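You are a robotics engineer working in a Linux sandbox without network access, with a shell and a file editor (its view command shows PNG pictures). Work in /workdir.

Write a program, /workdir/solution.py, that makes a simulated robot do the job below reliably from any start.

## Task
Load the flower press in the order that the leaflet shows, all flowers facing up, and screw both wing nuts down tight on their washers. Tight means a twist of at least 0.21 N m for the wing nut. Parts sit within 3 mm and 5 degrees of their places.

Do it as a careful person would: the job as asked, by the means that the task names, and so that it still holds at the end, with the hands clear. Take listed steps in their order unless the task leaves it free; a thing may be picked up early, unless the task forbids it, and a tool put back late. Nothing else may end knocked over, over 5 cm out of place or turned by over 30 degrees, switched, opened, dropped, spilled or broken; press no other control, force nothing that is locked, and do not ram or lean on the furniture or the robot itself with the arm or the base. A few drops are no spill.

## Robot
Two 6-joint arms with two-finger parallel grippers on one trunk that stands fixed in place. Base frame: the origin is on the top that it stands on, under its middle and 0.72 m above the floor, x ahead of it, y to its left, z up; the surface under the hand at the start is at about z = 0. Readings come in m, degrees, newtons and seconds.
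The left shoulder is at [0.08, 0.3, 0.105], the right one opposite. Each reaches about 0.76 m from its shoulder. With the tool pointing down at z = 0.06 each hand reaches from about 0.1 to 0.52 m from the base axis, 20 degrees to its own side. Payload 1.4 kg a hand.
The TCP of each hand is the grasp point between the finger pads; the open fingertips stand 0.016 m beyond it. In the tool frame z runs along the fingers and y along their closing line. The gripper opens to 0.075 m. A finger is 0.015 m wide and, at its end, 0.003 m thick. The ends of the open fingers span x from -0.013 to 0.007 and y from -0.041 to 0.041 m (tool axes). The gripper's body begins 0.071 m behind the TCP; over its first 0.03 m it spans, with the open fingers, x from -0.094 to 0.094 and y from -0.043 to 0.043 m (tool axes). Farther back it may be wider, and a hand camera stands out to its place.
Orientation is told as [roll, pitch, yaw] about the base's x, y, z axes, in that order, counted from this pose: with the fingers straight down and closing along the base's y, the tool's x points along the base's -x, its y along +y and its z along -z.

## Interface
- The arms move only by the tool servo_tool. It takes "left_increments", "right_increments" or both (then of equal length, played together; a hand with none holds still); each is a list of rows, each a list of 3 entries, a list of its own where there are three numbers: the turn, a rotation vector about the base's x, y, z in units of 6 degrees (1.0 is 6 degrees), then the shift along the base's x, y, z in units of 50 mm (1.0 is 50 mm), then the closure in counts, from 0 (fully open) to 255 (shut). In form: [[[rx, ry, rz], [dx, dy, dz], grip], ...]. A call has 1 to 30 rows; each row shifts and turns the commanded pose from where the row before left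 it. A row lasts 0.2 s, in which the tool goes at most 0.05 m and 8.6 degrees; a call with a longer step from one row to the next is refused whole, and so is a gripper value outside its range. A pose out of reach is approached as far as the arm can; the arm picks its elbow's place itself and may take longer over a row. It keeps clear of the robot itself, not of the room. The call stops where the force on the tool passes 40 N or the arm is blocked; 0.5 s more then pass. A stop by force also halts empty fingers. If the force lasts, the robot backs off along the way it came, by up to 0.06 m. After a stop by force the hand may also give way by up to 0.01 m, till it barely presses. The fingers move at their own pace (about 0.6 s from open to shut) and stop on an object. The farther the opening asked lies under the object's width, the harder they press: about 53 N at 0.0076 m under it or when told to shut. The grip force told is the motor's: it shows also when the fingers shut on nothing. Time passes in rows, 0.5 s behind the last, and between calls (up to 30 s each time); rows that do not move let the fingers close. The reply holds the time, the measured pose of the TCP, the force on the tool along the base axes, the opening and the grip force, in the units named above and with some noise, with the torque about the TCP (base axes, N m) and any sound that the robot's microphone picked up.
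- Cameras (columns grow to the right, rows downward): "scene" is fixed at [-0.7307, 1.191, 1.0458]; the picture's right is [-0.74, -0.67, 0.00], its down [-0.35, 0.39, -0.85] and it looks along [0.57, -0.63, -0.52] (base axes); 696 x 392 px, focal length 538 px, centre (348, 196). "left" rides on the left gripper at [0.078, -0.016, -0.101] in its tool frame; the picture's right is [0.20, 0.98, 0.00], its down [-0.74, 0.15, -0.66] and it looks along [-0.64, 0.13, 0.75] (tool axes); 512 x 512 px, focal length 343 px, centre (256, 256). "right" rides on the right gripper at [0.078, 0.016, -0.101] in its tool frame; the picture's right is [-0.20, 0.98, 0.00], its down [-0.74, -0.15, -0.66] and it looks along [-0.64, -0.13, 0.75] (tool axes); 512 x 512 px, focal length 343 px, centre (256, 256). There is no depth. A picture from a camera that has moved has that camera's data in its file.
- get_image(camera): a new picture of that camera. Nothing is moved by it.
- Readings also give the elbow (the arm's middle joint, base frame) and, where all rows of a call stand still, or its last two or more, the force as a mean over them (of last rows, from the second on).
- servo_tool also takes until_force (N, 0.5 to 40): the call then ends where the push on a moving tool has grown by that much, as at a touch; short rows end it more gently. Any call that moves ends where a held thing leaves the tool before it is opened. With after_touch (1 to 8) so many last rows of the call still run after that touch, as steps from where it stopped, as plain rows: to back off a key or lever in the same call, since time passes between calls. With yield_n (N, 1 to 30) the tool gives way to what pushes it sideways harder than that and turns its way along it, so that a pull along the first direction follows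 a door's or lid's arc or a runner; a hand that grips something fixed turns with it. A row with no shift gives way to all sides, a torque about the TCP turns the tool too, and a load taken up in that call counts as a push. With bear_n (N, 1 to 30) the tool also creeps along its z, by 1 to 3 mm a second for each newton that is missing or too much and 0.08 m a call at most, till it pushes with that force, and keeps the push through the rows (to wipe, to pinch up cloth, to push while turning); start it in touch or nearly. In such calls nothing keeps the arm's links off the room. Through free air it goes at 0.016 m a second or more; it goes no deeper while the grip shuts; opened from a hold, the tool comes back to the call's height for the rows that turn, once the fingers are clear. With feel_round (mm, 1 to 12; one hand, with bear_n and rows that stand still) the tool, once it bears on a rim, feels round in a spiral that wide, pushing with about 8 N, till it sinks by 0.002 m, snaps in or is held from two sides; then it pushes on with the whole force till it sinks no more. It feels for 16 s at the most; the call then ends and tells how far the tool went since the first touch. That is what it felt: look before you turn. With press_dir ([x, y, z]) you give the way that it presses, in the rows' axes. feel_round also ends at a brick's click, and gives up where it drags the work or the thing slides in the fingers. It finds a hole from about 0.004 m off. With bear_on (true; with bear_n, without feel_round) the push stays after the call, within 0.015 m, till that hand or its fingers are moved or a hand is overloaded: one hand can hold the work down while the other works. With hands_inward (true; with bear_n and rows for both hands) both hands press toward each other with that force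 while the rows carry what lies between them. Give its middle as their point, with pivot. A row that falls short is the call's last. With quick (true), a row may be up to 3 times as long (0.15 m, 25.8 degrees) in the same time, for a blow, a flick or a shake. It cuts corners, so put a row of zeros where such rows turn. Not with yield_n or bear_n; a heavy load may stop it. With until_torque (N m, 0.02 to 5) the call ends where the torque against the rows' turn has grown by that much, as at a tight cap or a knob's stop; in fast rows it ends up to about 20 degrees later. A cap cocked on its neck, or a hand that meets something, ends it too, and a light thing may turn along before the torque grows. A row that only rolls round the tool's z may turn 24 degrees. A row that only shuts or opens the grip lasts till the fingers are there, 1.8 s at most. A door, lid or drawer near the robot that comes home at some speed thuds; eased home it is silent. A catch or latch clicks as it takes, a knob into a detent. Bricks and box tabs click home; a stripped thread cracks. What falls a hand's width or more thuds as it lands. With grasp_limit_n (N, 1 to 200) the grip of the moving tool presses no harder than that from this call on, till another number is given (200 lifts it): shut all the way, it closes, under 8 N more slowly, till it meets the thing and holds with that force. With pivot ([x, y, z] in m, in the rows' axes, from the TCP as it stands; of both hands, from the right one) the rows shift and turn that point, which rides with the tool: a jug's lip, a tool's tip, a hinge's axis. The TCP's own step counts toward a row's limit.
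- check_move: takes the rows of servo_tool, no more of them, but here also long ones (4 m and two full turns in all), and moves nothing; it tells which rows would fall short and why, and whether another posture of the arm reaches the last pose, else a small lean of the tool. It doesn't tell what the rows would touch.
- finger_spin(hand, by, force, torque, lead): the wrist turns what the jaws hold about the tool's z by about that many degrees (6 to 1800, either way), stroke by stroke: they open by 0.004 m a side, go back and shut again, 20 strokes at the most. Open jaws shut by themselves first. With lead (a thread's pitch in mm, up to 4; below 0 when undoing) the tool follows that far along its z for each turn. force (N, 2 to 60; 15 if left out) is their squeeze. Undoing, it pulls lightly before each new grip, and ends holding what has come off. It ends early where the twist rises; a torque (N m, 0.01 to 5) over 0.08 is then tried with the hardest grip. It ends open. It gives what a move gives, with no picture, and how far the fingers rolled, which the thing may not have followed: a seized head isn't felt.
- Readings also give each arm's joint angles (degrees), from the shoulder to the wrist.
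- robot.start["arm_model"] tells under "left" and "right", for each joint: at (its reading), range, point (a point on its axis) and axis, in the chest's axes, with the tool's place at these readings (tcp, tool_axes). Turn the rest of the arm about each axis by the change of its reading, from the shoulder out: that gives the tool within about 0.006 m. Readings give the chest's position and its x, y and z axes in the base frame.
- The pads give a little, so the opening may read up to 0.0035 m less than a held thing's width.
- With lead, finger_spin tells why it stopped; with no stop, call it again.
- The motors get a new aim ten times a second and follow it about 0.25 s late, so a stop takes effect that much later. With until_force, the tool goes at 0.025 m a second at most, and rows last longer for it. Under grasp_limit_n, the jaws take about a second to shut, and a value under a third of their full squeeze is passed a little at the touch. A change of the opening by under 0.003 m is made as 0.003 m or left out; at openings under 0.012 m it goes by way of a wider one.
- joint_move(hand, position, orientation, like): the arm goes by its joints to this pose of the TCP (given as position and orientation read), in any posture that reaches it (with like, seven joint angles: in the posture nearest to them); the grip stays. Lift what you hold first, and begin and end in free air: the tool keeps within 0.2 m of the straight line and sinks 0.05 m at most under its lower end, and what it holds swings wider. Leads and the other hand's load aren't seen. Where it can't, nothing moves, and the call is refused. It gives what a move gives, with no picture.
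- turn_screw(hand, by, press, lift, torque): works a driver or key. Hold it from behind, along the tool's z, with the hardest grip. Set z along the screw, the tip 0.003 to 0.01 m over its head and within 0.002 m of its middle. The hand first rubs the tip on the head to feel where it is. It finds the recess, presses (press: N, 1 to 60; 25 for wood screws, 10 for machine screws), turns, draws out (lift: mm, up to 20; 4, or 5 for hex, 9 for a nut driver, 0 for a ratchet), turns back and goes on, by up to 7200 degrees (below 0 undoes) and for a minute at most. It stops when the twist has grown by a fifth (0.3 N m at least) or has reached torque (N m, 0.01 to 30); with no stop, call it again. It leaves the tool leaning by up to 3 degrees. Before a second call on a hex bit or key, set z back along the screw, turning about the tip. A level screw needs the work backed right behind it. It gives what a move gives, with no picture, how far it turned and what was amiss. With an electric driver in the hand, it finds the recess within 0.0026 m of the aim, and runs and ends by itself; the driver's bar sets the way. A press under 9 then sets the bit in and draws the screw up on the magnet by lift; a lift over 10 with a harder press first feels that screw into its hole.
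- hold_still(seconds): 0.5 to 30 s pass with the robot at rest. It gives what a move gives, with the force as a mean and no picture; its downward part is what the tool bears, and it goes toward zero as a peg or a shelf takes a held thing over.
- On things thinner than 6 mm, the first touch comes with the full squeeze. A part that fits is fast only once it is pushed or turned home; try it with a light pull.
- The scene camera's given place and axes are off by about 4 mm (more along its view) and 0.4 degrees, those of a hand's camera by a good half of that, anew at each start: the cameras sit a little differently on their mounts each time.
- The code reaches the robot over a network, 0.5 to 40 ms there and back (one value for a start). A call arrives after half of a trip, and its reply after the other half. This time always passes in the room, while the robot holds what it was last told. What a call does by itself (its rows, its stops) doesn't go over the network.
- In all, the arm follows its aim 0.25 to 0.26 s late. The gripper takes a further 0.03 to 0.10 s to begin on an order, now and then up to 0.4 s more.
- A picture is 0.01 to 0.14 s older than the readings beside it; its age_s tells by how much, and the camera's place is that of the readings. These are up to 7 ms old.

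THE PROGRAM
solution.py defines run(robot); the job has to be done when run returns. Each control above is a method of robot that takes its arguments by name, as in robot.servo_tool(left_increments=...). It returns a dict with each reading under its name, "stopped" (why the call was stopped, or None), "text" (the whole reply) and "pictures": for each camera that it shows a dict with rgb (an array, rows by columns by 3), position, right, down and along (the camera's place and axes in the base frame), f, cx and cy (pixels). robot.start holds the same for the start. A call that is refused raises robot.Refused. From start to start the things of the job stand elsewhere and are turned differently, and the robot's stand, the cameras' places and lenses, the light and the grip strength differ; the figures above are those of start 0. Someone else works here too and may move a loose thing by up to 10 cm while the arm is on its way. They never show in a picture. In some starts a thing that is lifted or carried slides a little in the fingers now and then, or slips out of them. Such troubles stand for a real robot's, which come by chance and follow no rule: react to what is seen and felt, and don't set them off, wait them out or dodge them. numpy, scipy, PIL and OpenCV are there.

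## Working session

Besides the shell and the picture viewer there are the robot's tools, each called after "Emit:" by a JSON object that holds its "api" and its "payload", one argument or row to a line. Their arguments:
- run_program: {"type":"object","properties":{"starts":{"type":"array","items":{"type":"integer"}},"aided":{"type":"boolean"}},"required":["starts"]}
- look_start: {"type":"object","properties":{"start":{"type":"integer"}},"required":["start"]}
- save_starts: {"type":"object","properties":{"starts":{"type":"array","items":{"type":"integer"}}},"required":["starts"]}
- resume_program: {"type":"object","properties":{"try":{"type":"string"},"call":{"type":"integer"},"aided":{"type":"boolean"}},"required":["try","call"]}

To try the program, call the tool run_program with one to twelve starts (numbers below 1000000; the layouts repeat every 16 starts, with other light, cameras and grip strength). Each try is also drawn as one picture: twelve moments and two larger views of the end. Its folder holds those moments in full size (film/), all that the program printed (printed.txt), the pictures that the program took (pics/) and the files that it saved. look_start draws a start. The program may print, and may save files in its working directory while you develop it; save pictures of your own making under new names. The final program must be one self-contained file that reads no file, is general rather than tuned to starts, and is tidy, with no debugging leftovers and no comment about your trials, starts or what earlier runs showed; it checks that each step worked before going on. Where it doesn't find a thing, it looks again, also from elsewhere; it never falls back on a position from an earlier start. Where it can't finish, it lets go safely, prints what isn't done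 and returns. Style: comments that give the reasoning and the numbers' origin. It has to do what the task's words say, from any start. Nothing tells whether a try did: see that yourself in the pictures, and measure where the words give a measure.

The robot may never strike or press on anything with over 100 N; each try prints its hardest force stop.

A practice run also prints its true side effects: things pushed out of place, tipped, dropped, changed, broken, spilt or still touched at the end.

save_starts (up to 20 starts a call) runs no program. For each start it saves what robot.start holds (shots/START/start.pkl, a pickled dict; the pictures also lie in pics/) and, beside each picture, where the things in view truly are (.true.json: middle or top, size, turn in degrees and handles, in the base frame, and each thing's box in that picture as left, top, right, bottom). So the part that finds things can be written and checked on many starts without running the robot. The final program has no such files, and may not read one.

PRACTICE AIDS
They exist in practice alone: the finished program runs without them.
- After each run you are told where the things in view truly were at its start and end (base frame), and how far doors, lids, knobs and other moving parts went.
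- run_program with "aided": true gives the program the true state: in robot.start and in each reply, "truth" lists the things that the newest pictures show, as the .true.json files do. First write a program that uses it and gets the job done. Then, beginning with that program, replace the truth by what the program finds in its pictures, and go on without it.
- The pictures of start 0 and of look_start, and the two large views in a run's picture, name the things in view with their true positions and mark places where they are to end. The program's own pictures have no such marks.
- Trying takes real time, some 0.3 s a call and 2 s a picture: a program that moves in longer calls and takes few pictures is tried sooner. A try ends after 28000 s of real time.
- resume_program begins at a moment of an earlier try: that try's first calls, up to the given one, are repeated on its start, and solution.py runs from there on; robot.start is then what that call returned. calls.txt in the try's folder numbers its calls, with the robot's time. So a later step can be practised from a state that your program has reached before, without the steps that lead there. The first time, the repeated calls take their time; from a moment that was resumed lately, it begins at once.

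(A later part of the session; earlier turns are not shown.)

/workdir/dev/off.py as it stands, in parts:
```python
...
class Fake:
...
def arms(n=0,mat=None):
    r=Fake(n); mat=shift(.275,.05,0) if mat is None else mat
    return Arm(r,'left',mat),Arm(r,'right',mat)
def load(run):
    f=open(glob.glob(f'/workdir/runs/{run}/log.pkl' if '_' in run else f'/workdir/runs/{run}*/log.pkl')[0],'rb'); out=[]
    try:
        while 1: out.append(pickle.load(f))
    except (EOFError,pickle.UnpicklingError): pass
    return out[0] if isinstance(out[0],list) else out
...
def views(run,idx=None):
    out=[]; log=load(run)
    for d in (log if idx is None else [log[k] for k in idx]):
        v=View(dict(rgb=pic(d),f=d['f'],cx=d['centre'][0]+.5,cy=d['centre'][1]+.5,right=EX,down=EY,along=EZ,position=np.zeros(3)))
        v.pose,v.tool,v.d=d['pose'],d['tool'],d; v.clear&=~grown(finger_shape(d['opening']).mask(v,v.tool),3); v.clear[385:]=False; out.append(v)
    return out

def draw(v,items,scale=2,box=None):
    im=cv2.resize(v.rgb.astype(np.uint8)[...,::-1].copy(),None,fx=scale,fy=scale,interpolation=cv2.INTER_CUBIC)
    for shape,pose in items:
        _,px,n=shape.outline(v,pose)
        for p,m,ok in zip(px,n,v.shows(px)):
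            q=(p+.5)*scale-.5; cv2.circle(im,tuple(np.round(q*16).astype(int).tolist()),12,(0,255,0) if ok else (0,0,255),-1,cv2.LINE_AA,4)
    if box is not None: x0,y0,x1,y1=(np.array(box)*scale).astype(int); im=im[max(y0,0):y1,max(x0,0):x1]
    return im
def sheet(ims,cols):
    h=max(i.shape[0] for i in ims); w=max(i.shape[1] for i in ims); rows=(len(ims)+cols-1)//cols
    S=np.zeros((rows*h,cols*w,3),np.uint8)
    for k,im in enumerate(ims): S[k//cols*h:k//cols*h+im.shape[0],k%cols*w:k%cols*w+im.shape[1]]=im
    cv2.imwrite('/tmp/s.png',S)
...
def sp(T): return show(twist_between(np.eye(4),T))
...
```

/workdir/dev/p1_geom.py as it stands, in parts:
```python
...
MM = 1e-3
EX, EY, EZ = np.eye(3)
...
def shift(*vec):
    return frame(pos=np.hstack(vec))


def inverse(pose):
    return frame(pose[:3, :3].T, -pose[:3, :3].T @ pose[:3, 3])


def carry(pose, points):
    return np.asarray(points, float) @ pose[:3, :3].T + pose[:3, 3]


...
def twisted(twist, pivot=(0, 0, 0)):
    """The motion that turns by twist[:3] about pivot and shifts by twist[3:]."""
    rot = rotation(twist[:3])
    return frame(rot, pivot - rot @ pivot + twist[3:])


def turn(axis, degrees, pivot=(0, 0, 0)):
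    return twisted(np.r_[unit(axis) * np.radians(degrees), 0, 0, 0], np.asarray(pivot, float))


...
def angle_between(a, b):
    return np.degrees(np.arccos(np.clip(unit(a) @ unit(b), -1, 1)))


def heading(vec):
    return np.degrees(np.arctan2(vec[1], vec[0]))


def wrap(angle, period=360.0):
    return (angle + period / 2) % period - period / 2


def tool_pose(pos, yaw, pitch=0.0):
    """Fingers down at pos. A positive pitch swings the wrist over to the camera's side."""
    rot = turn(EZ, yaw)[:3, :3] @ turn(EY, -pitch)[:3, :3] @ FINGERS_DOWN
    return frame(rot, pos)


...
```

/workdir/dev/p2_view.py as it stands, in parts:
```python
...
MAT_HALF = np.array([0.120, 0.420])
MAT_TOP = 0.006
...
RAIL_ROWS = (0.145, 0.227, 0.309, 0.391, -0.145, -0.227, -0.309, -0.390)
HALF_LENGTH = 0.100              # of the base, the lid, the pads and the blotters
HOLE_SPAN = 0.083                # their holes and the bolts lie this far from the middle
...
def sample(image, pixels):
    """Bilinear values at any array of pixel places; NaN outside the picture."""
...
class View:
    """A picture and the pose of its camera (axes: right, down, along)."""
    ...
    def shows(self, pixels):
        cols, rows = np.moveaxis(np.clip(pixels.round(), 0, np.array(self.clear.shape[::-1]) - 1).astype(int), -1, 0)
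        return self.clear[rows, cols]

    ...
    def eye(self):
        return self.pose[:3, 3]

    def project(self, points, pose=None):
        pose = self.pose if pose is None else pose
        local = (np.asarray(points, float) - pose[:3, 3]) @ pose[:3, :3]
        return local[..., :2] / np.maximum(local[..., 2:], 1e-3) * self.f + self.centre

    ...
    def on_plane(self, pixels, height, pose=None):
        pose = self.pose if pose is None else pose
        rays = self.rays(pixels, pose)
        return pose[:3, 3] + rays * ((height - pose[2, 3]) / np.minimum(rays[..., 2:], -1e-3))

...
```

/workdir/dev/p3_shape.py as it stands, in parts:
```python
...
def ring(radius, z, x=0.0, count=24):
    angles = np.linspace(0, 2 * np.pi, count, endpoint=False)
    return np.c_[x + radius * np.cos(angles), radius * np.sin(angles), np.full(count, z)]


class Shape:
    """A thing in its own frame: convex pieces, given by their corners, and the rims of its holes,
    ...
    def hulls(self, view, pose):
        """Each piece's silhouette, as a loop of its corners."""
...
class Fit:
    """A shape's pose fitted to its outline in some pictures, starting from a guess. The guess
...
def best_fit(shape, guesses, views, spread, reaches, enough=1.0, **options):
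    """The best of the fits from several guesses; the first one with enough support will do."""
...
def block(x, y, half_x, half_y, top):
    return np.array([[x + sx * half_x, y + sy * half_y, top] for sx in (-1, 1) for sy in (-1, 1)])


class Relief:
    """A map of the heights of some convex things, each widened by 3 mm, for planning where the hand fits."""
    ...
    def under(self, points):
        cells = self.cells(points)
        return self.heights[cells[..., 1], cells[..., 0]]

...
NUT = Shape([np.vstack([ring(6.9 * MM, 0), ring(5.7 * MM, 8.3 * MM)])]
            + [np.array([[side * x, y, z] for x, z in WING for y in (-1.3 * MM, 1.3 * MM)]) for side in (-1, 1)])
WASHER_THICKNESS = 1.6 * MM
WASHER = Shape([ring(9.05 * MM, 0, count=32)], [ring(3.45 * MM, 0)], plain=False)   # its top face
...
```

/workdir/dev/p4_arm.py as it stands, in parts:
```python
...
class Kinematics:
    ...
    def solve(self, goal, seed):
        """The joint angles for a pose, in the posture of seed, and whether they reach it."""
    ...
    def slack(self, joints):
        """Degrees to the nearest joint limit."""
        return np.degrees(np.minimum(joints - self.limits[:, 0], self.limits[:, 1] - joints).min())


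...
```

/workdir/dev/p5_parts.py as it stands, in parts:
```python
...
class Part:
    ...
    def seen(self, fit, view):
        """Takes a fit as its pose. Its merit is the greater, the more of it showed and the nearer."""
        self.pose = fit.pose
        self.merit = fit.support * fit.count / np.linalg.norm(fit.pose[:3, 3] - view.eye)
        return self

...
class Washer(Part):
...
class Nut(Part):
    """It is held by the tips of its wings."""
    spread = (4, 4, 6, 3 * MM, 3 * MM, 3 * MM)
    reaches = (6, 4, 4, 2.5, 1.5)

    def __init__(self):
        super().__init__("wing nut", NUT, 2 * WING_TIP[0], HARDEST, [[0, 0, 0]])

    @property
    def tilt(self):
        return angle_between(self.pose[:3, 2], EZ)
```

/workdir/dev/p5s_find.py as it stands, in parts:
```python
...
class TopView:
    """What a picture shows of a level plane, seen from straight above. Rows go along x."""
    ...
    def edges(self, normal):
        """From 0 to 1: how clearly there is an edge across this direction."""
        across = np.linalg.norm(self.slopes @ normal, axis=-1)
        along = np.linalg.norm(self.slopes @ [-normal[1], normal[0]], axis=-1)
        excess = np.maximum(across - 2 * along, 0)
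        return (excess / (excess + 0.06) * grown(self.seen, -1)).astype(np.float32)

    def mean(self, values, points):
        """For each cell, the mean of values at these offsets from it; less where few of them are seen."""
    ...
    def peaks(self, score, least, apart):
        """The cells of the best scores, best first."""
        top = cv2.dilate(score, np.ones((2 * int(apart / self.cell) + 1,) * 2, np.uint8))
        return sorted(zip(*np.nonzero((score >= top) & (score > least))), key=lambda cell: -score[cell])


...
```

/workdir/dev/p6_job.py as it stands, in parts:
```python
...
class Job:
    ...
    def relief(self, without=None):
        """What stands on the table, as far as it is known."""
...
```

View /tmp/s.png

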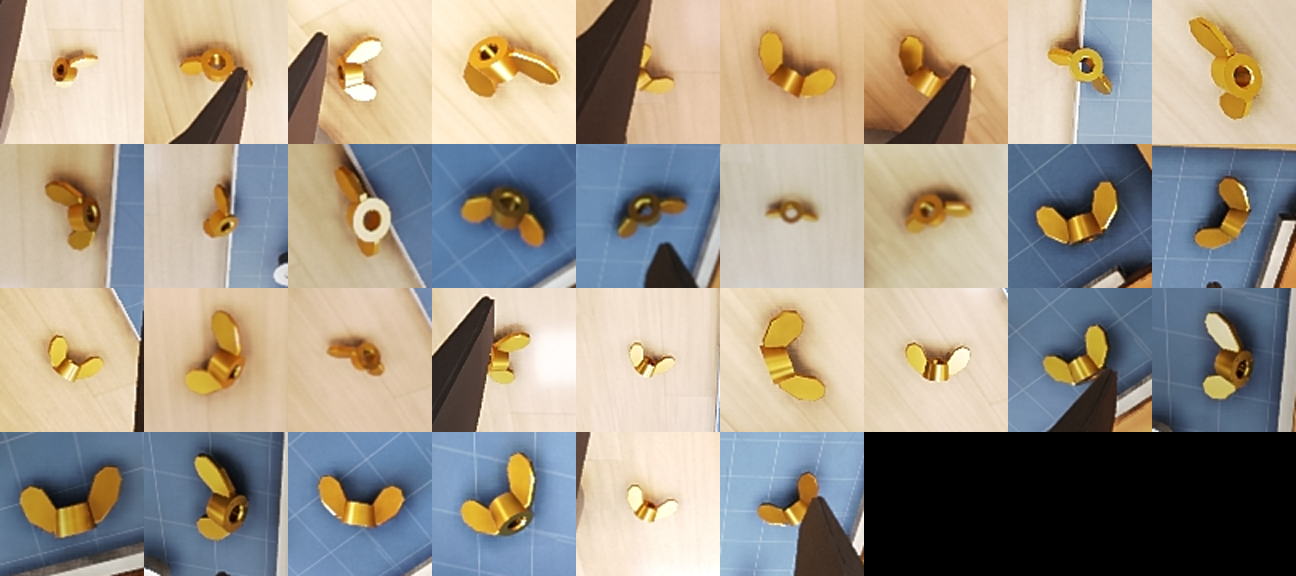

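```bash
cd /workdir/dev && cat >> p5s_find.py <<'EOF'


def find_washers(view, relief):
    """The washers in a picture: round edges of their size, with a hole in the middle."""
    top = TopView(view, PEDESTAL_TOP, MM, 0.3)
    edges = {angle: cv2.dilate(top.edges(turn(EZ, angle)[:2, 0]), np.ones((2, 2), np.uint8))
             for angle in range(0, 180, 15)}
    found = []
    # Lying lower or higher than the plane, it looks smaller or larger in it.
    score = np.max([np.mean([top.mean(edge, carry(turn(EZ, angle), [[radius, 0, 0], [-radius, 0, 0]]))
                             for angle, edge in edges.items()], 0) for radius in (8 * MM, 9 * MM, 10.5 * MM)], 0)
    for cell in top.peaks(score, 0.35, 0.01)[:8]:
        pixel = view.project(top.spots[cell])
        heights = {PEDESTAL_TOP, relief.under(view.on_plane(pixel, MAT_TOP)), relief.under(view.on_plane(pixel, 0.05))}
        washer = Washer()
        guesses = [shift(view.on_plane(pixel, height + washer.thickness)) for height in heights]
        guesses = [guess for guess in guesses
                   if abs(relief.under(guess[:3, 3]) + washer.thickness - guess[2, 3]) < MM] or guesses
        fit = best_fit(washer.shape, guesses, [view], washer.spread, washer.reaches)
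        pixels = view.project(carry(fit.pose, ring(6.2 * MM, 0)))
        face = np.log(sample(view.smooth, pixels) + 20)
        debug('washer', round(score[cell], 2), sp(fit.pose)[3:], round(fit.support, 2), np.median(face, 0), face.std(0))
        if fit.support > 0.5 and view.shows(pixels).all() and np.ptp(np.median(face, 0)) < 0.3:
            found.append(washer.seen(fit, view))
    return found


def find_nuts(view, relief):
    """The wing nuts in a picture. They are the only small things that are yellower than what is around them."""
    top = TopView(view, 0.008, MM, 0.3)
    yellow = np.where(top.seen, top.level[..., 1] - top.level[..., 2], 9).astype(np.float32)
    ground = cv2.morphologyEx(yellow, cv2.MORPH_OPEN, cv2.getStructuringElement(cv2.MORPH_ELLIPSE, (23, 23)))
    brass = np.clip((yellow - ground - 0.12) / 0.15, 0, 1) * top.seen * (yellow > 0.3)
    found = []
    for cell in top.peaks(cv2.GaussianBlur(brass, (0, 0), 7), 0.25, 0.012)[:6]:
        pixel = view.project(top.spots[cell])
        floor = relief.under(view.on_plane(pixel, 0.012))
        middle = view.on_plane(pixel, floor + 6 * MM)
        near = cv2.getRectSubPix(brass, (71, 71), (float(cell[1]), float(cell[0])))
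        matches = []
        for tilt, yaws in ((Nut.LYING, 360), (97, 360), (0, 180)):   # 97: with its wings on the mat's edge
            for yaw in range(0, yaws, 15):
                pose = turn(EZ, yaw) @ turn(EX, tilt) @ shift(0, 0, -8 * MM)
                pose = shift(middle[:2], floor - carry(pose, np.vstack(NUT.pieces))[:, 2].min()) @ pose
                shadow = np.zeros((49, 49), np.float32)
                for loop in NUT.hulls(view, pose):
                    cells = (view.on_plane(view.project(loop), 0.008) - top.spots[cell])[:, 1::-1] / MM + 24
                    cv2.fillConvexPoly(shadow, np.round(cells).astype(np.int32), 1)
                overlap = 2 * cv2.matchTemplate(near, shadow, cv2.TM_CCORR) / (shadow.sum() + near.sum())
                step = np.array(np.unravel_index(overlap.argmax(), overlap.shape)) - 11
                matches.append((overlap.max(), shift(step * MM, 0) @ pose))
        matches.sort(key=lambda match: -match[0])
        if matches[0][0] > 0.5:
            nut = Nut()
            fit = best_fit(NUT, [pose for _, pose in matches[:8]], [view], nut.spread, nut.reaches)
            debug('nut', round(matches[0][0], 2), sp(fit.pose)[3:], round(fit.support, 2), fit.count)
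            if fit.support > 0.4:
                found.append(nut.seen(fit, view))
    return found
EOF
python3 - <<'EOF'
s=open('/workdir/dev/p1_geom.py').read()
s=s.replace("HALF_LENGTH = 0.100","PEDESTALS = ((-0.085, -0.025), (-0.085, -0.075))   # and the washers on short posts\nPEDESTAL_TOP = 0.016\nHALF_LENGTH = 0.100")
open('/workdir/dev/p1_geom.py','w').write(s)
s=open('/workdir/dev/p5_parts.py').read()
s=s.replace('''    spread = (4, 4, 6, 3 * MM''','''    LYING = 117                      # degrees: its bore's tilt when it rests on its wings and its hub
    spread = (4, 4, 6, 3 * MM''')
open('/workdir/dev/p5_parts.py','w').write(s)
EOF
cat > t33.py <<'EOF'
exec(open('/workdir/dev/off.py').read())
import time
rec=[]
def debug(*a): rec.append(a)
things=[block(0,0,*MAT_HALF,MAT_TOP)]+[block(*p,.005,.005,PEDESTAL_TOP) for p in PEDESTALS]
REL=Relief(things)
def one(s):
    out=[]; off=np.array([.275,.25 if s==108 else .05,0]); vs=views(f'025_start{s}'); truth={}
    for v in vs:
        for t in v.d['truth'] or []:
            if 'nut' in t['name']: truth[round(t['centre'][1],2)]=shift(np.array(t['centre'])-off)@turn(EZ,t['yaw'])@turn(EX,t['tilt'])@shift(0,0,-.0085)
    for k,v in enumerate(vs):
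        if v.d['tag']!='tour' or not v.d['fixed'] or (s in(109,110) and v.d['hand']=='left'): continue
        t0=time.time(); rec.clear(); W=find_washers(v,REL); t1=time.time(); N=find_nuts(v,REL); t2=time.time()
        for p in PEDESTALS:
            P=np.r_[p,.0175]; vis=v.shows(v.project(ring(.011,0)+P)).all() and np.linalg.norm(P-v.eye)<.35
            m=[w for w in W if np.linalg.norm(w.pose[:3,3]-P)<.004]; W=[w for w in W if w not in m]
            if m or vis: out.append(('W',s,k,bool(m),round(np.linalg.norm(P-v.eye),2)))
        out+=[('WFP',s,k,(w.pose[:3,3]*1e3).round().tolist()) for w in W]
        for T in truth.values():
            c=carry(T,[0,0,.0085]); vis=v.shows(v.project(ring(.016,0)+c)).all() and np.linalg.norm(c-v.eye)<.35
            m=[w for w in N if np.linalg.norm(carry(w.pose,[0,0,.0085])-c)<.012]; N=[w for w in N if w not in m]
            if m:
                w=m[0]; out.append(('N',s,k,round(np.linalg.norm(c-v.eye),2),round(np.linalg.norm(carry(w.pose,[0,0,.0085])-c)*1e3,1),round(angle_between(w.pose[:3,2],T[:3,2])),round(abs(wrap(angle_between(w.pose[:3,0],T[:3,0]),180))),round(w.merit),len(m),[r[3] for r in rec if r[0]=='nut' and np.allclose(r[2],w.pose[:3,3]*1e3)][0],[round(float(r[1]),2) for r in rec if r[0]=='nut' and np.allclose(r[2],w.pose[:3,3]*1e3)][0]))
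            elif vis: out.append(('NMISS',s,k,round(np.linalg.norm(c-v.eye),2)))
        out+=[('NFP',s,k,(w.pose[:3,3]*1e3).round().tolist(),[(round(float(r[1]),2),r[3]) for r in rec if r[0]=='nut' and np.allclose(r[2],w.pose[:3,3]*1e3)][0]) for w in N]
        out.append(('T',t1-t0,t2-t1))
    return out
from multiprocessing import Pool
R=sum(Pool(2).map(one,(96,97,99,100,102,103,105,107,108,109,110,111)),[]); pickle.dump(R,open('/tmp/R.pkl','wb'))
f=lambda k:[r[1:] for r in R if r[0]==k]
print('time',np.mean(f('T'),0)); print('W',sum(r[2] for r in f('W')),len(f('W')),'miss',[r for r in f('W') if not r[2]][:20]); print('WFP',len(f('WFP')),f('WFP')[:12])
n=np.array(f('N')); print('N',len(n),np.percentile(n[:,2:],[10,50,90,100],axis=0)); print('bad',[r for r in f('N') if r[3]>3 or r[4]>12 or r[5]>10]); print('NMISS',f('NMISS')); print('NFP',len(f('NFP')),f('NFP')[:25])
EOF
time OMP_NUM_THREADS=1 python3 t33.py 2>&1 | sed 's/np.float64//g;s/np.float32//g' | cut -c1-1800
```

```text
Traceback (most recent call last):
  File "/workdir/dev/t33.py", line 5, in <module>
    things=[block(0,0,*MAT_HALF,MAT_TOP)]+[block(*p,.005,.005,PEDESTAL_TOP) for p in PEDESTALS]
                                                                                     ^^^^^^^^^
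NameError: name 'PEDESTALS' is not defined
real	0m0.503s
user	0m0.440s
sys	0m0.056s
```

```bash
cd /workdir/dev && grep -n "HALF_LENGTH = " p*.py; python3 - <<'EOF'
s=open('/workdir/dev/p2_view.py').read()
s=s.replace("HALF_LENGTH = 0.100","PEDESTALS = ((-0.085, -0.025), (-0.085, -0.075))   # and the washers on short posts\nPEDESTAL_TOP = 0.016\nHALF_LENGTH = 0.100")
open('/workdir/dev/p2_view.py','w').write(s)
EOF
time OMP_NUM_THREADS=1 python3 t33.py 2>&1 | sed 's/np.float64//g;s/np.float32//g' | cut -c1-1800
```

```text
p2_view.py:14:HALF_LENGTH = 0.100              # of the base, the lid, the pads and the blotters
time [0.7  0.23]
W 145 167 miss [(96, 1, False, (0.26)), (96, 3, False, (0.25)), (96, 4, False, (0.34)), (96, 4, False, (0.3)), (97, 3, False, (0.24)), (97, 4, False, (0.33)), (97, 4, False, (0.29)), (99, 4, False, (0.33)), (99, 4, False, (0.29)), (100, 4, False, (0.33)), (100, 4, False, (0.29)), (102, 3, False, (0.28)), (102, 4, False, (0.33)), (102, 4, False, (0.29)), (103, 3, False, (0.24)), (103, 4, False, (0.33)), (105, 1, False, (0.26)), (105, 3, False, (0.24)), (108, 1, False, (0.34)), (109, 1, False, (0.27))]
WFP 12 [(96, 4, [-84.0, -66.0, 8.0]), (97, 4, [-83.0, -66.0, 8.0]), (97, 4, [-83.0, -13.0, 8.0]), (99, 4, [-83.0, -66.0, 8.0]), (99, 4, [-84.0, -13.0, 8.0]), (100, 1, [-84.0, -15.0, 8.0]), (100, 4, [-83.0, -66.0, 8.0]), (100, 4, [-83.0, -13.0, 8.0]), (102, 3, [-89.0, -15.0, 8.0]), (102, 4, [-84.0, -66.0, 8.0]), (102, 4, [-84.0, -13.0, 8.0]), (103, 4, [-83.0, -13.0, 8.0])]
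N 80 [[  0.22   0.6    1.     1.    30.     1.     0.45   0.7 ]
 [  0.29   1.35   2.     3.    55.5    1.     0.58   0.86]
 [  0.39   5.28  64.8   17.3  158.1    1.     0.69   0.93]
 [  0.43   9.4  149.    82.   249.     1.     0.77   0.95]]
bad [(96, 12, (0.32), (5.2), 9, 9, 38, 1, (0.44), 0.83), (99, 3, (0.37), (2.7), 64, 63, 34, 1, (0.55), 0.7), (99, 3, (0.4), (3.9), 1, 1, 33, 1, (0.72), 0.75), (99, 4, (0.42), (3.1), 1, 1, 42, 1, (0.77), 0.85), (99, 10, (0.22), (6.8), 127, 6, 137, 1, (0.63), 0.79), (99, 12, (0.24), (6.0), 132, 9, 69, 1, (0.42), 0.8), (100, 3, (0.32), (8.6), 32, 11, 32, 1, (0.47), 0.84), (100, 4, (0.36), (8.4), 149, 28, 23, 1, (0.45), 0.8), (100, 13, (0.21), (4.4), 35, 17, 103, 1, (0.41), 0.58), (102, 4, (0.41), (9.4), 23, 11, 28, 1, (0.54), 0.64), (103, 1, (0.25), (7.1), 117, 20, 34, 1, (0.42), 0.58), (103, 15, (0.35), (3.7), 31, 25, 33, 1, (0.52), 0.78), (107, 4, (0.4), (3.1), 21, 7, 27, 1, (0.49), 0.88), (107, 12, (0.38), (3.4), 104, 56, 30, 1, (0.57), 0.66), (108, 7, (0.29), (7.6), 119, 59, 40, 1, (0.4), 0.68), (109, 1, (0.27), (2.6), 24, 15, 62, 1, (0.43), 0.73), (110, 3, (0.35), (0.7), 13, 13, 49, 1, (0.61), 0.89), (110, 4, (0.39), (0.6), 13, 13, 33, 1, (0.57), 0.88), (110, 5, (0.31), (8.5), 72, 82, 31, 1, (0.46), 0.7), (111, 4, (0.39), (2.9), 11, 11, 23, 1, (0.52), 0.66), (111, 12, (0.34), (3.5), 100, 58, 33, 1, (0.48), 0.69)]
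NMISS [(96, 4, (0.35)), (100, 11, (0.26)), (100, 12, (0.28))]
NFP 7 [(99, 4, [-117.0, 95.0, 7.0], (0.66, (0.46))), (99, 5, [39.0, 112.0, 15.0], (0.52, (0.4))), (100, 1, [21.0, -62.0, 16.0], (0.64, (0.44))), (100, 2, [1.0, -91.0, 7.0], (0.5, (0.44))), (100, 4, [26.0, -60.0, 7.0], (0.63, (0.43))), (105, 4, [21.0, -62.0, 16.0], (0.62, (0.41))), (110, 0, [52.0, -301.0, 5.0], (0.66, (0.4)))]
real	1m17.043s
user	2m22.203s
sys	0m1.827s
```

```bash
cd /workdir/dev && cat > t34.py <<'EOF'
exec(open('/workdir/dev/off.py').read())
debug=lambda *a:None
REL=Relief([block(0,0,*MAT_HALF,MAT_TOP)]+[block(*p,.005,.005,PEDESTAL_TOP) for p in PEDESTALS])
ims=[]
for s,k in eval(sys.argv[1]):
    v=views(f'025_start{s}',[k])[0]; off=np.array([.275,.25 if s==108 else .05,0]); truth={}
    for d in load(f'025_start{s}'):
        for t in d['truth'] or []:
            if 'nut' in t['name']: truth[round(t['centre'][1],2)]=shift(np.array(t['centre'])-off)@turn(EZ,t['yaw'])@turn(EX,t['tilt'])@shift(0,0,-.0085)
    N=find_nuts(v,REL)
    for T in truth.values():
        p=v.project(carry(T,[0,0,.0085])).round().astype(int)
        if 20<p[0]<492 and 20<p[1]<360 and v.clear[p[1],p[0]]:
            box=(p[0]-40,p[1]-35,p[0]+40,p[1]+35)
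            f=Fit(NUT,T,[v],Nut.spread,Nut.reaches); print(s,k,round(f.support,2),sp(inverse(T)@f.pose))
            ims+=[draw(v,[(NUT,n.pose) for n in N],3,box),draw(v,[(NUT,f.pose)],3,box)]
sheet(ims,6)
EOF
python3 t34.py "[(99,10),(99,12),(100,13),(103,1),(100,11),(100,12),(110,5),(108,7)]"
```

```text
99 10 0.61 [ 0.92  4.32  6.02 -1.54 -0.47 -0.35]
99 12 0.58 [ 0.97  2.45  6.7  -0.64 -1.14  0.24]
100 13 0.65 [-0.85 -0.74  0.23 -0.76  0.07 -0.71]
100 11 0.59 [ 0.05 -0.4  -0.09 -0.29 -0.2  -0.4 ]
100 12 0.64 [-0.72 -1.17 -1.03 -0.24 -0.06 -0.88]
100 12 0.6 [-0.11 -0.98 -0.45 -0.52 -0.47  0.31]
108 7 0.66 [-1.09 -0.06 -0.08  0.02 -0.05  0.32]
```

View /tmp/s.png

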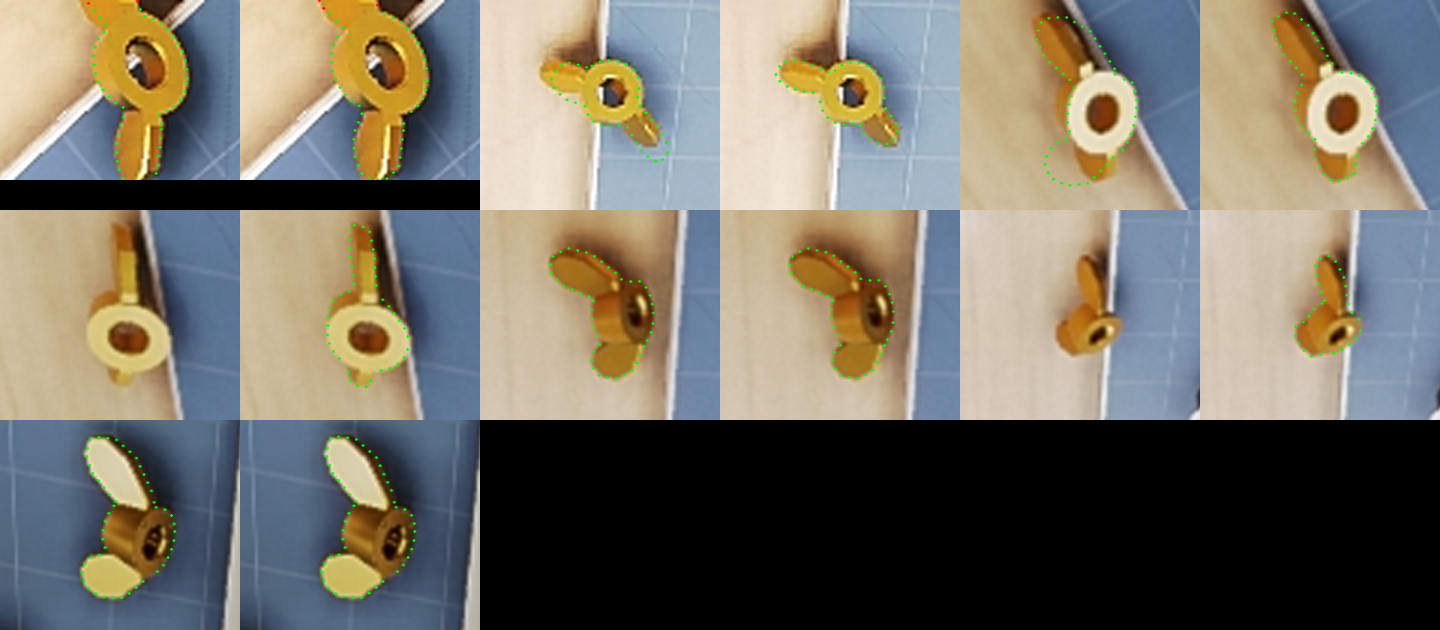

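```bash
cd /workdir/dev && cat > t35.py <<'EOF'
exec(open('/workdir/dev/off.py').read())
debug=lambda *a:None
data=[]
for s in (96,97,99,100,102,103,105,107,108,111):
    off=np.array([.275,.25 if s==108 else .05,0]); truth={}; vs=views(f'025_start{s}')
    for v in vs:
        for t in v.d['truth'] or []:
            if 'nut' in t['name']: truth[round(t['centre'][1],2)]=shift(np.array(t['centre'])-off)@turn(EZ,t['yaw'])@turn(EX,t['tilt'])@shift(0,0,-.0085)
    for v in vs:
        if v.d['tag']!='tour' or not v.d['fixed']: continue
        for T in truth.values():
            c=carry(T,[0,0,.0085])
            if v.shows(v.project(ring(.018,0)+c)).all() and np.linalg.norm(c-v.eye)<.3: data.append((v,T))
print(len(data))
rng=np.random.default_rng(0)
P=[twisted(np.r_[np.radians(rng.normal(size=3)*[3,3,7]),rng.normal(size=3)*[.0015,.0015,.0005]]) for _ in range(4)]
for name,rims in (('none',[]),('bore2.6',[ring(2.6*MM,0)[::-1],ring(2.6*MM,8.3*MM)]),('bore3',[ring(3*MM,0)[::-1],ring(3*MM,8.3*MM)]),('bore3.3',[ring(3.3*MM,0)[::-1],ring(3.3*MM,8.3*MM)]),('bore3+outer',[ring(3*MM,0)[::-1],ring(3*MM,8.3*MM),ring(6.9*MM,0)[::-1]])):
    sh=Shape(NUT.pieces,rims); E=[]
    for v,T in data:
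        for p in P:
            f=Fit(sh,shift(T[:3,3])@p@shift(-T[:3,3])@T,[v],Nut.spread,Nut.reaches); E.append(np.r_[sp(inverse(T)@f.pose),f.support])
    E=np.array(E); print(name,'med',np.median(E,0),'p90',np.percentile(np.abs(E-np.median(E,0)),90,axis=0))
EOF
python3 t35.py
```

```text
29
none med [-0.65 -0.58 -0.29  0.02 -0.29  0.19  0.6 ] p90 [4.87 3.53 5.25 1.42 1.17 1.28 0.17]
bore2.6 med [-0.25 -0.23 -0.12  0.05 -0.34  0.23  0.56] p90 [3.68 3.55 5.06 1.33 1.31 1.37 0.16]
bore3 med [ 0.22 -0.09  0.16 -0.04 -0.39  0.17  0.6 ] p90 [3.59 3.7  4.93 1.26 1.33 1.3  0.17]
bore3.3 med [ 0.12 -0.12  0.22  0.03 -0.36  0.16  0.59] p90 [4.53 3.67 5.2  1.25 1.32 1.51 0.18]
bore3+outer med [-0.11 -0.04  0.15 -0.03 -0.17 -0.16  0.57] p90 [5.53 4.1  5.44 1.59 1.33 1.93 0.18]
```

```bash
cd /workdir/dev && python3 - <<'EOF'
s=open('p3_shape.py').read()
s=s.replace("for side in (-1, 1)])\nWASHER_THICKNESS","for side in (-1, 1)],\n            [ring(3 * MM, 0)[::-1], ring(3 * MM, 8.3 * MM)])\nWASHER_THICKNESS")
open('p3_shape.py','w').write(s)
EOF
cat > t36.py <<'EOF'
exec(open('/workdir/dev/off.py').read())
im=cv2.imread(glob.glob('/workdir/shots/10/pics/*scene.png')[0]); ims=[cv2.resize(im[60:330,200:560],None,fx=1.9,fy=1.9,interpolation=cv2.INTER_CUBIC)]
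mast=np.array([-.275,-.05,0])
cands=[]
for run in ('025_start102','025_start111','020_start8','013_start14','016_start14','025_start97'):
    try: vs=views(run)
    except Exception as e: continue
    for k,v in enumerate(vs):
        p=v.project(mast+[0,0,.02])
        if 0<p[0]<512 and 0<p[1]<380 and ((mast-v.eye)@v.pose[:3,2])>0: cands.append((run,k,v))
print([(c[0],c[1]) for c in cands])
for run,k,v in cands[:3]:
    ims.append(draw(v,[(Shape([np.vstack([ring(.045,0),ring(.045,.1)])]),shift(mast))],1.3))
sheet(ims,2)
for s in (96,97,99,100,102,103,105,107,108,109,110,111):
    tr={tuple(t['centre']):t for d in load(f'025_start{s}') for t in d['truth'] or [] if 'nut' in t['name']}
    print(s%16,' | '.join('(%d,%d,%d) r%d yaw %d rel %d tilt %d'%(*np.array(c)*1e3,np.hypot(*c[:2])*1e3,x['yaw'],abs(wrap(x['yaw']-heading(c),180)),x['tilt']) for c,x in tr.items()))
EOF
python3 t36.py
```

```text
[('025_start102', 3), ('025_start102', 4), ('025_start102', 12), ('025_start102', 13), ('025_start111', 3), ('025_start111', 4), ('025_start111', 12), ('025_start111', 13), ('013_start14', 3), ('013_start14', 6), ('013_start14', 12), ('016_start14', 3), ('025_start97', 3), ('025_start97', 4), ('025_start97', 12), ('025_start97', 13)]
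0 (66,117,5) r134 yaw -18 rel 78 tilt 117 | (88,23,5) r90 yaw 50 rel 35 tilt 117
1 (72,54,5) r90 yaw 112 rel 75 tilt 117 | (99,158,5) r186 yaw 146 rel 88 tilt 117
3 (157,127,10) r201 yaw -28 rel 66 tilt 133 | (67,118,5) r135 yaw -119 rel 0 tilt 117
4 (140,143,5) r200 yaw -67 rel 67 tilt 117 | (149,58,8) r159 yaw -102 rel 56 tilt 149
6 (210,119,11) r241 yaw 34 rel 4 tilt 117 | (97,-13,5) r97 yaw -6 rel 1 tilt 117
7 (216,135,11) r254 yaw -102 rel 45 tilt 117 | (121,-71,5) r140 yaw 115 rel 34 tilt 117
9 (123,170,5) r209 yaw -117 rel 8 tilt 117 | (116,-67,5) r133 yaw -61 rel 30 tilt 117
11 (80,90,5) r120 yaw 66 rel 17 tilt 117 | (109,-58,5) r123 yaw 147 rel 4 tilt 117
12 (120,224,5) r254 yaw 137 rel 75 tilt 117 | (218,265,11) r343 yaw -92 rel 37 tilt 117
13 (144,-41,6) r149 yaw -60 rel 44 tilt 98 | (69,44,5) r81 yaw 76 rel 43 tilt 117
14 (213,103,11) r236 yaw -68 rel 86 tilt 117 | (144,90,6) r169 yaw 32 rel 0 tilt 96
15 (90,-6,5) r90 yaw 150 rel 26 tilt 117 | (206,98,11) r228 yaw -133 rel 21 tilt 117
```

View /tmp/s.png

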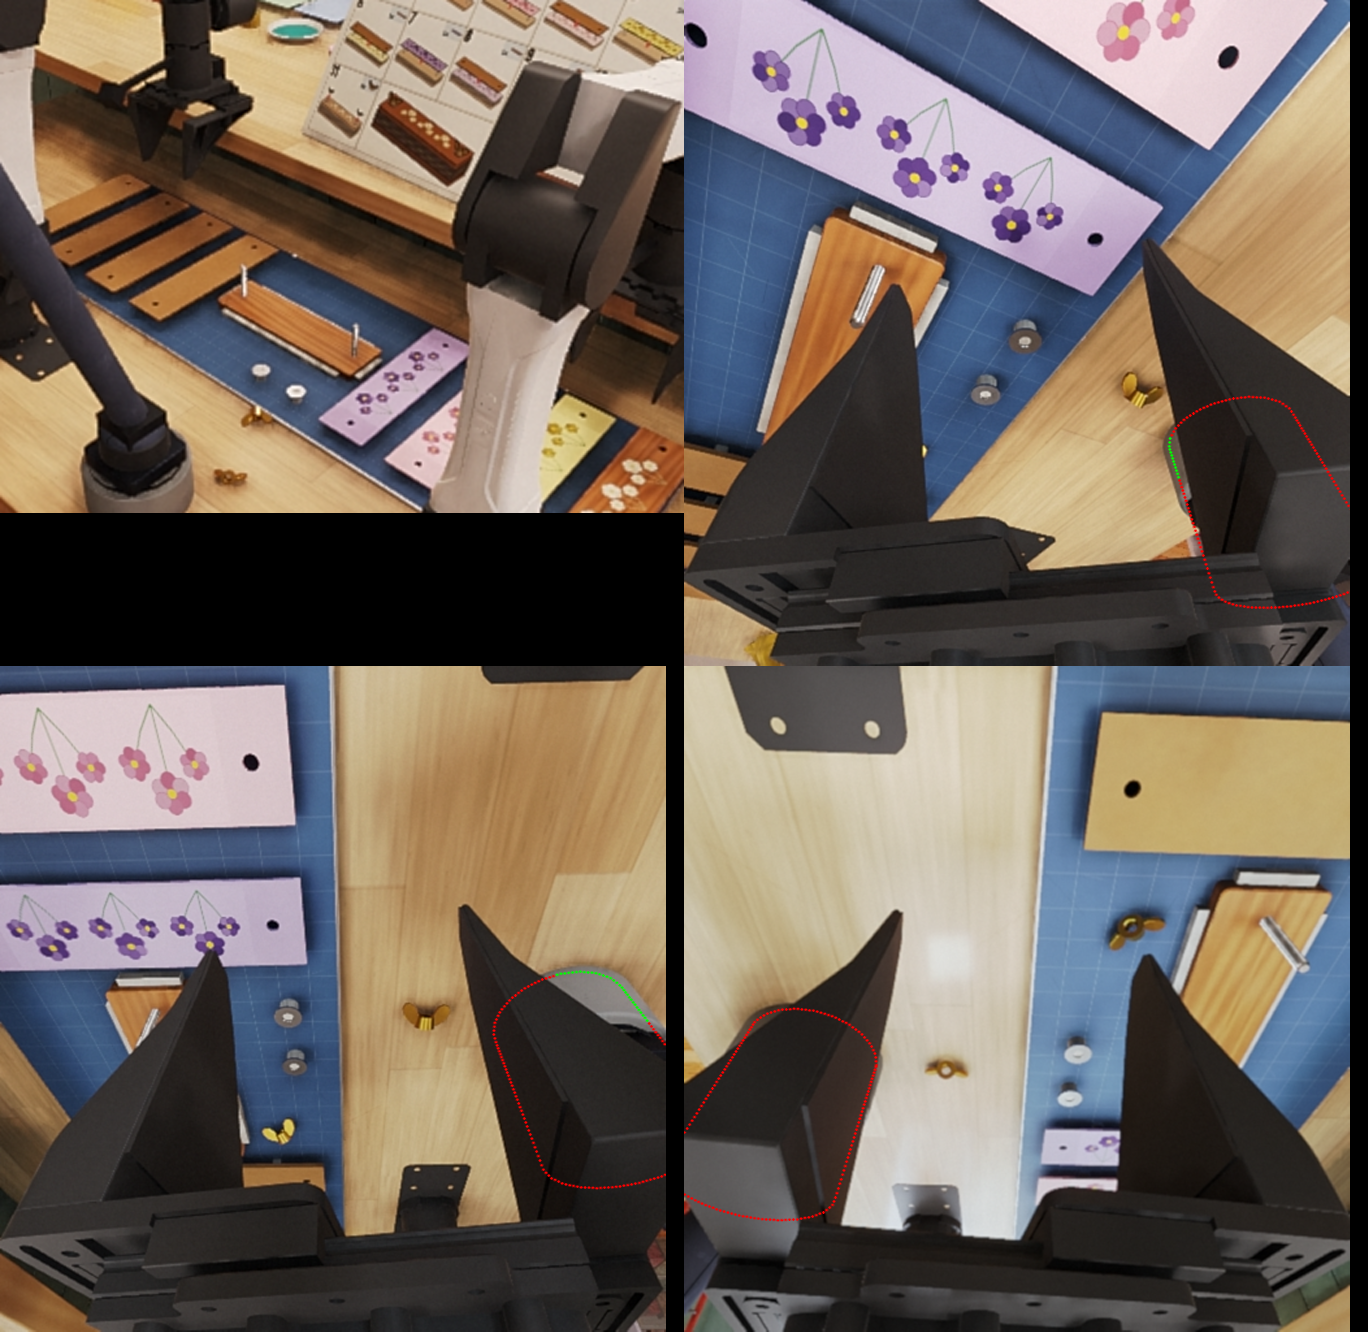

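```bash
cd /workdir/dev && cat > t37.py <<'EOF'
exec(open('/workdir/dev/off.py').read())
L,R=arms(0,np.eye(4)); K=L.kin
seed=K.rest.copy()
def room(T):
    j,ok=K.solve(T,np.r_[np.radians(heading(T[:3,3]-K.points[0])),K.rest[1:3],K.rest[3]-.2,K.rest[4],0]); return K.slack(j) if ok else -99
print('dist   ',[d for d in range(10,56,4)])
for z in (.095,.13):
  for yaw,p in ((0,0),(0,15),(90,0),(90,15),(-90,15)):
    print(z,yaw,p,[int(room(tool_pose((.08+d/100,.3,z),yaw,p))) for d in range(10,56,4)])
for b in ((.275,.133),(.275,-.033),(.275,.333),(.275,.167)):
    ok=[y for y in range(-200,160,2) if room(tool_pose((*b,.073),y))>0]; print(b,min(ok),max(ok),max(ok)-min(ok), round(heading(np.r_[b]-[.08,.3])))
r=Fake(10); v=View(r.start['pictures']['scene'])
im=draw(v,[(Shape([np.vstack([ring(.045,0),ring(.045,.04)]),np.vstack([ring(.038,.04),ring(.038,.085)]),np.vstack([ring(.018,.085),ring(.018,.5)])]),np.eye(4))],3,(170,80,340,350))
cv2.imwrite('/tmp/s.png',im)
EOF
python3 t37.py; grep -v "^\[[0-9]* #[0-9]*\] \(track\|look\)" ../runs/021_start8/debug.txt | cut -c1-220
```

```text
dist    [10, 14, 18, 22, 26, 30, 34, 38, 42, 46, 50, 54]
0.095 0 0 [14, 17, 19, 19, 18, 15, 11, 4, -99, -99, -99, -99]
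0.095 0 15 [19, 25, 29, 32, 33, 33, 31, 28, 23, 14, -99, -99]
0.095 90 0 [9, 14, 17, 19, 19, 18, 15, 11, 5, -12, -99, -99]
0.095 90 15 [7, 12, 15, 17, 18, 17, 14, 10, 4, -15, -99, -99]
0.095 -90 15 [7, 12, 15, 17, 18, 17, 14, 10, 4, -15, -99, -99]
0.13 0 0 [6, 9, 11, 11, 10, 7, 3, -5, -99, -99, -99, -99]
0.13 0 15 [12, 18, 22, 24, 25, 25, 23, 20, 14, -1, -99, -99]
0.13 90 0 [2, 6, 9, 11, 11, 10, 7, 3, -4, -99, -99, -99]
0.13 90 15 [0, 4, 7, 9, 10, 9, 6, 2, -6, -99, -99, -99]
0.13 -90 15 [0, 4, 7, 9, 10, 9, 6, 2, -6, -99, -99, -99]
(0.275, 0.133) -164 88 252 -41
(0.275, -0.033) -180 66 246 -60
(0.275, 0.333) -118 136 254 10
(0.275, 0.167) -158 94 252 -34
[0 #358] hover wing nut [ 0.22  0.18 73.76 -4.12  1.33 49.63] 0.67
[0 #362] closed [-0.25 -0.04  0.17  0.08  1.38  0.31] 0.0314 54.0
[1 #363] gripped [ 0.01 -0.01  1.33  0.37  0.15  0.  ] 0.29 [-128.5  -125.55    0.14    0.27   -2.23   20.73]
[2 #366] press [ -0.    -0.   -90.21  -0.27   0.55   0.  ] 0.57
[3 #372] settled 1.1 nut [-0.19  0.49  1.68] 0.3 [-2.57, 0.59, -0.61] [-0.02, 0.02, 0.06] [([0.275, 0.134, 0.069], 135.0, 4)]
[4 #375] down -1 nut [0.99 0.33 0.93] 0.1 [-2.03, 1.3, 0.72] [-0.03, 0.11, 0.03] [([0.276, 0.134, 0.068], 135.0, 4)]
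[5 #378] down -2.5 nut [-0.43 -0.32 -0.48] 3.2 [-0.54, 0.37, 3.58] [0.11, -0.01, 0.1] [([0.275, 0.133, 0.067], 134.0, 5)]
[6 #381] down -4 nut [-0.78 -1.22  1.27] 12.1 [-4.63, 2.51, 3.82] [-0.05, -0.13, 0.11] [([0.275, 0.133, 0.066], 134.0, 0)]
[6 #381] checkpoint ontip 381
[7 #384] stroke 0 nut [-1.94  0.32  1.99] 11.6 [-0.24, -0.99, 2.01] [0.09, -0.03, 0.17] [([0.275, 0.133, 0.066], 40.0, 0)]
[8 #387] stroke 0 nut [0.81 1.48 0.81] 0.4 [3.07, -4.06, 3.85] [0.13, 0.25, 0.12] [([0.275, 0.133, 0.065], -47.0, 0), ([0.079, 0.08, 0.005], 93.0, 117)]
[9 #390] free [ 0.34  1.22 -0.18] 0.7 -47.04297096724413 0.6528687609926238 [([0.275, 0.133, 0.065], -47.0, 0)]
[9 #395] regrip 0.032 16.4
```

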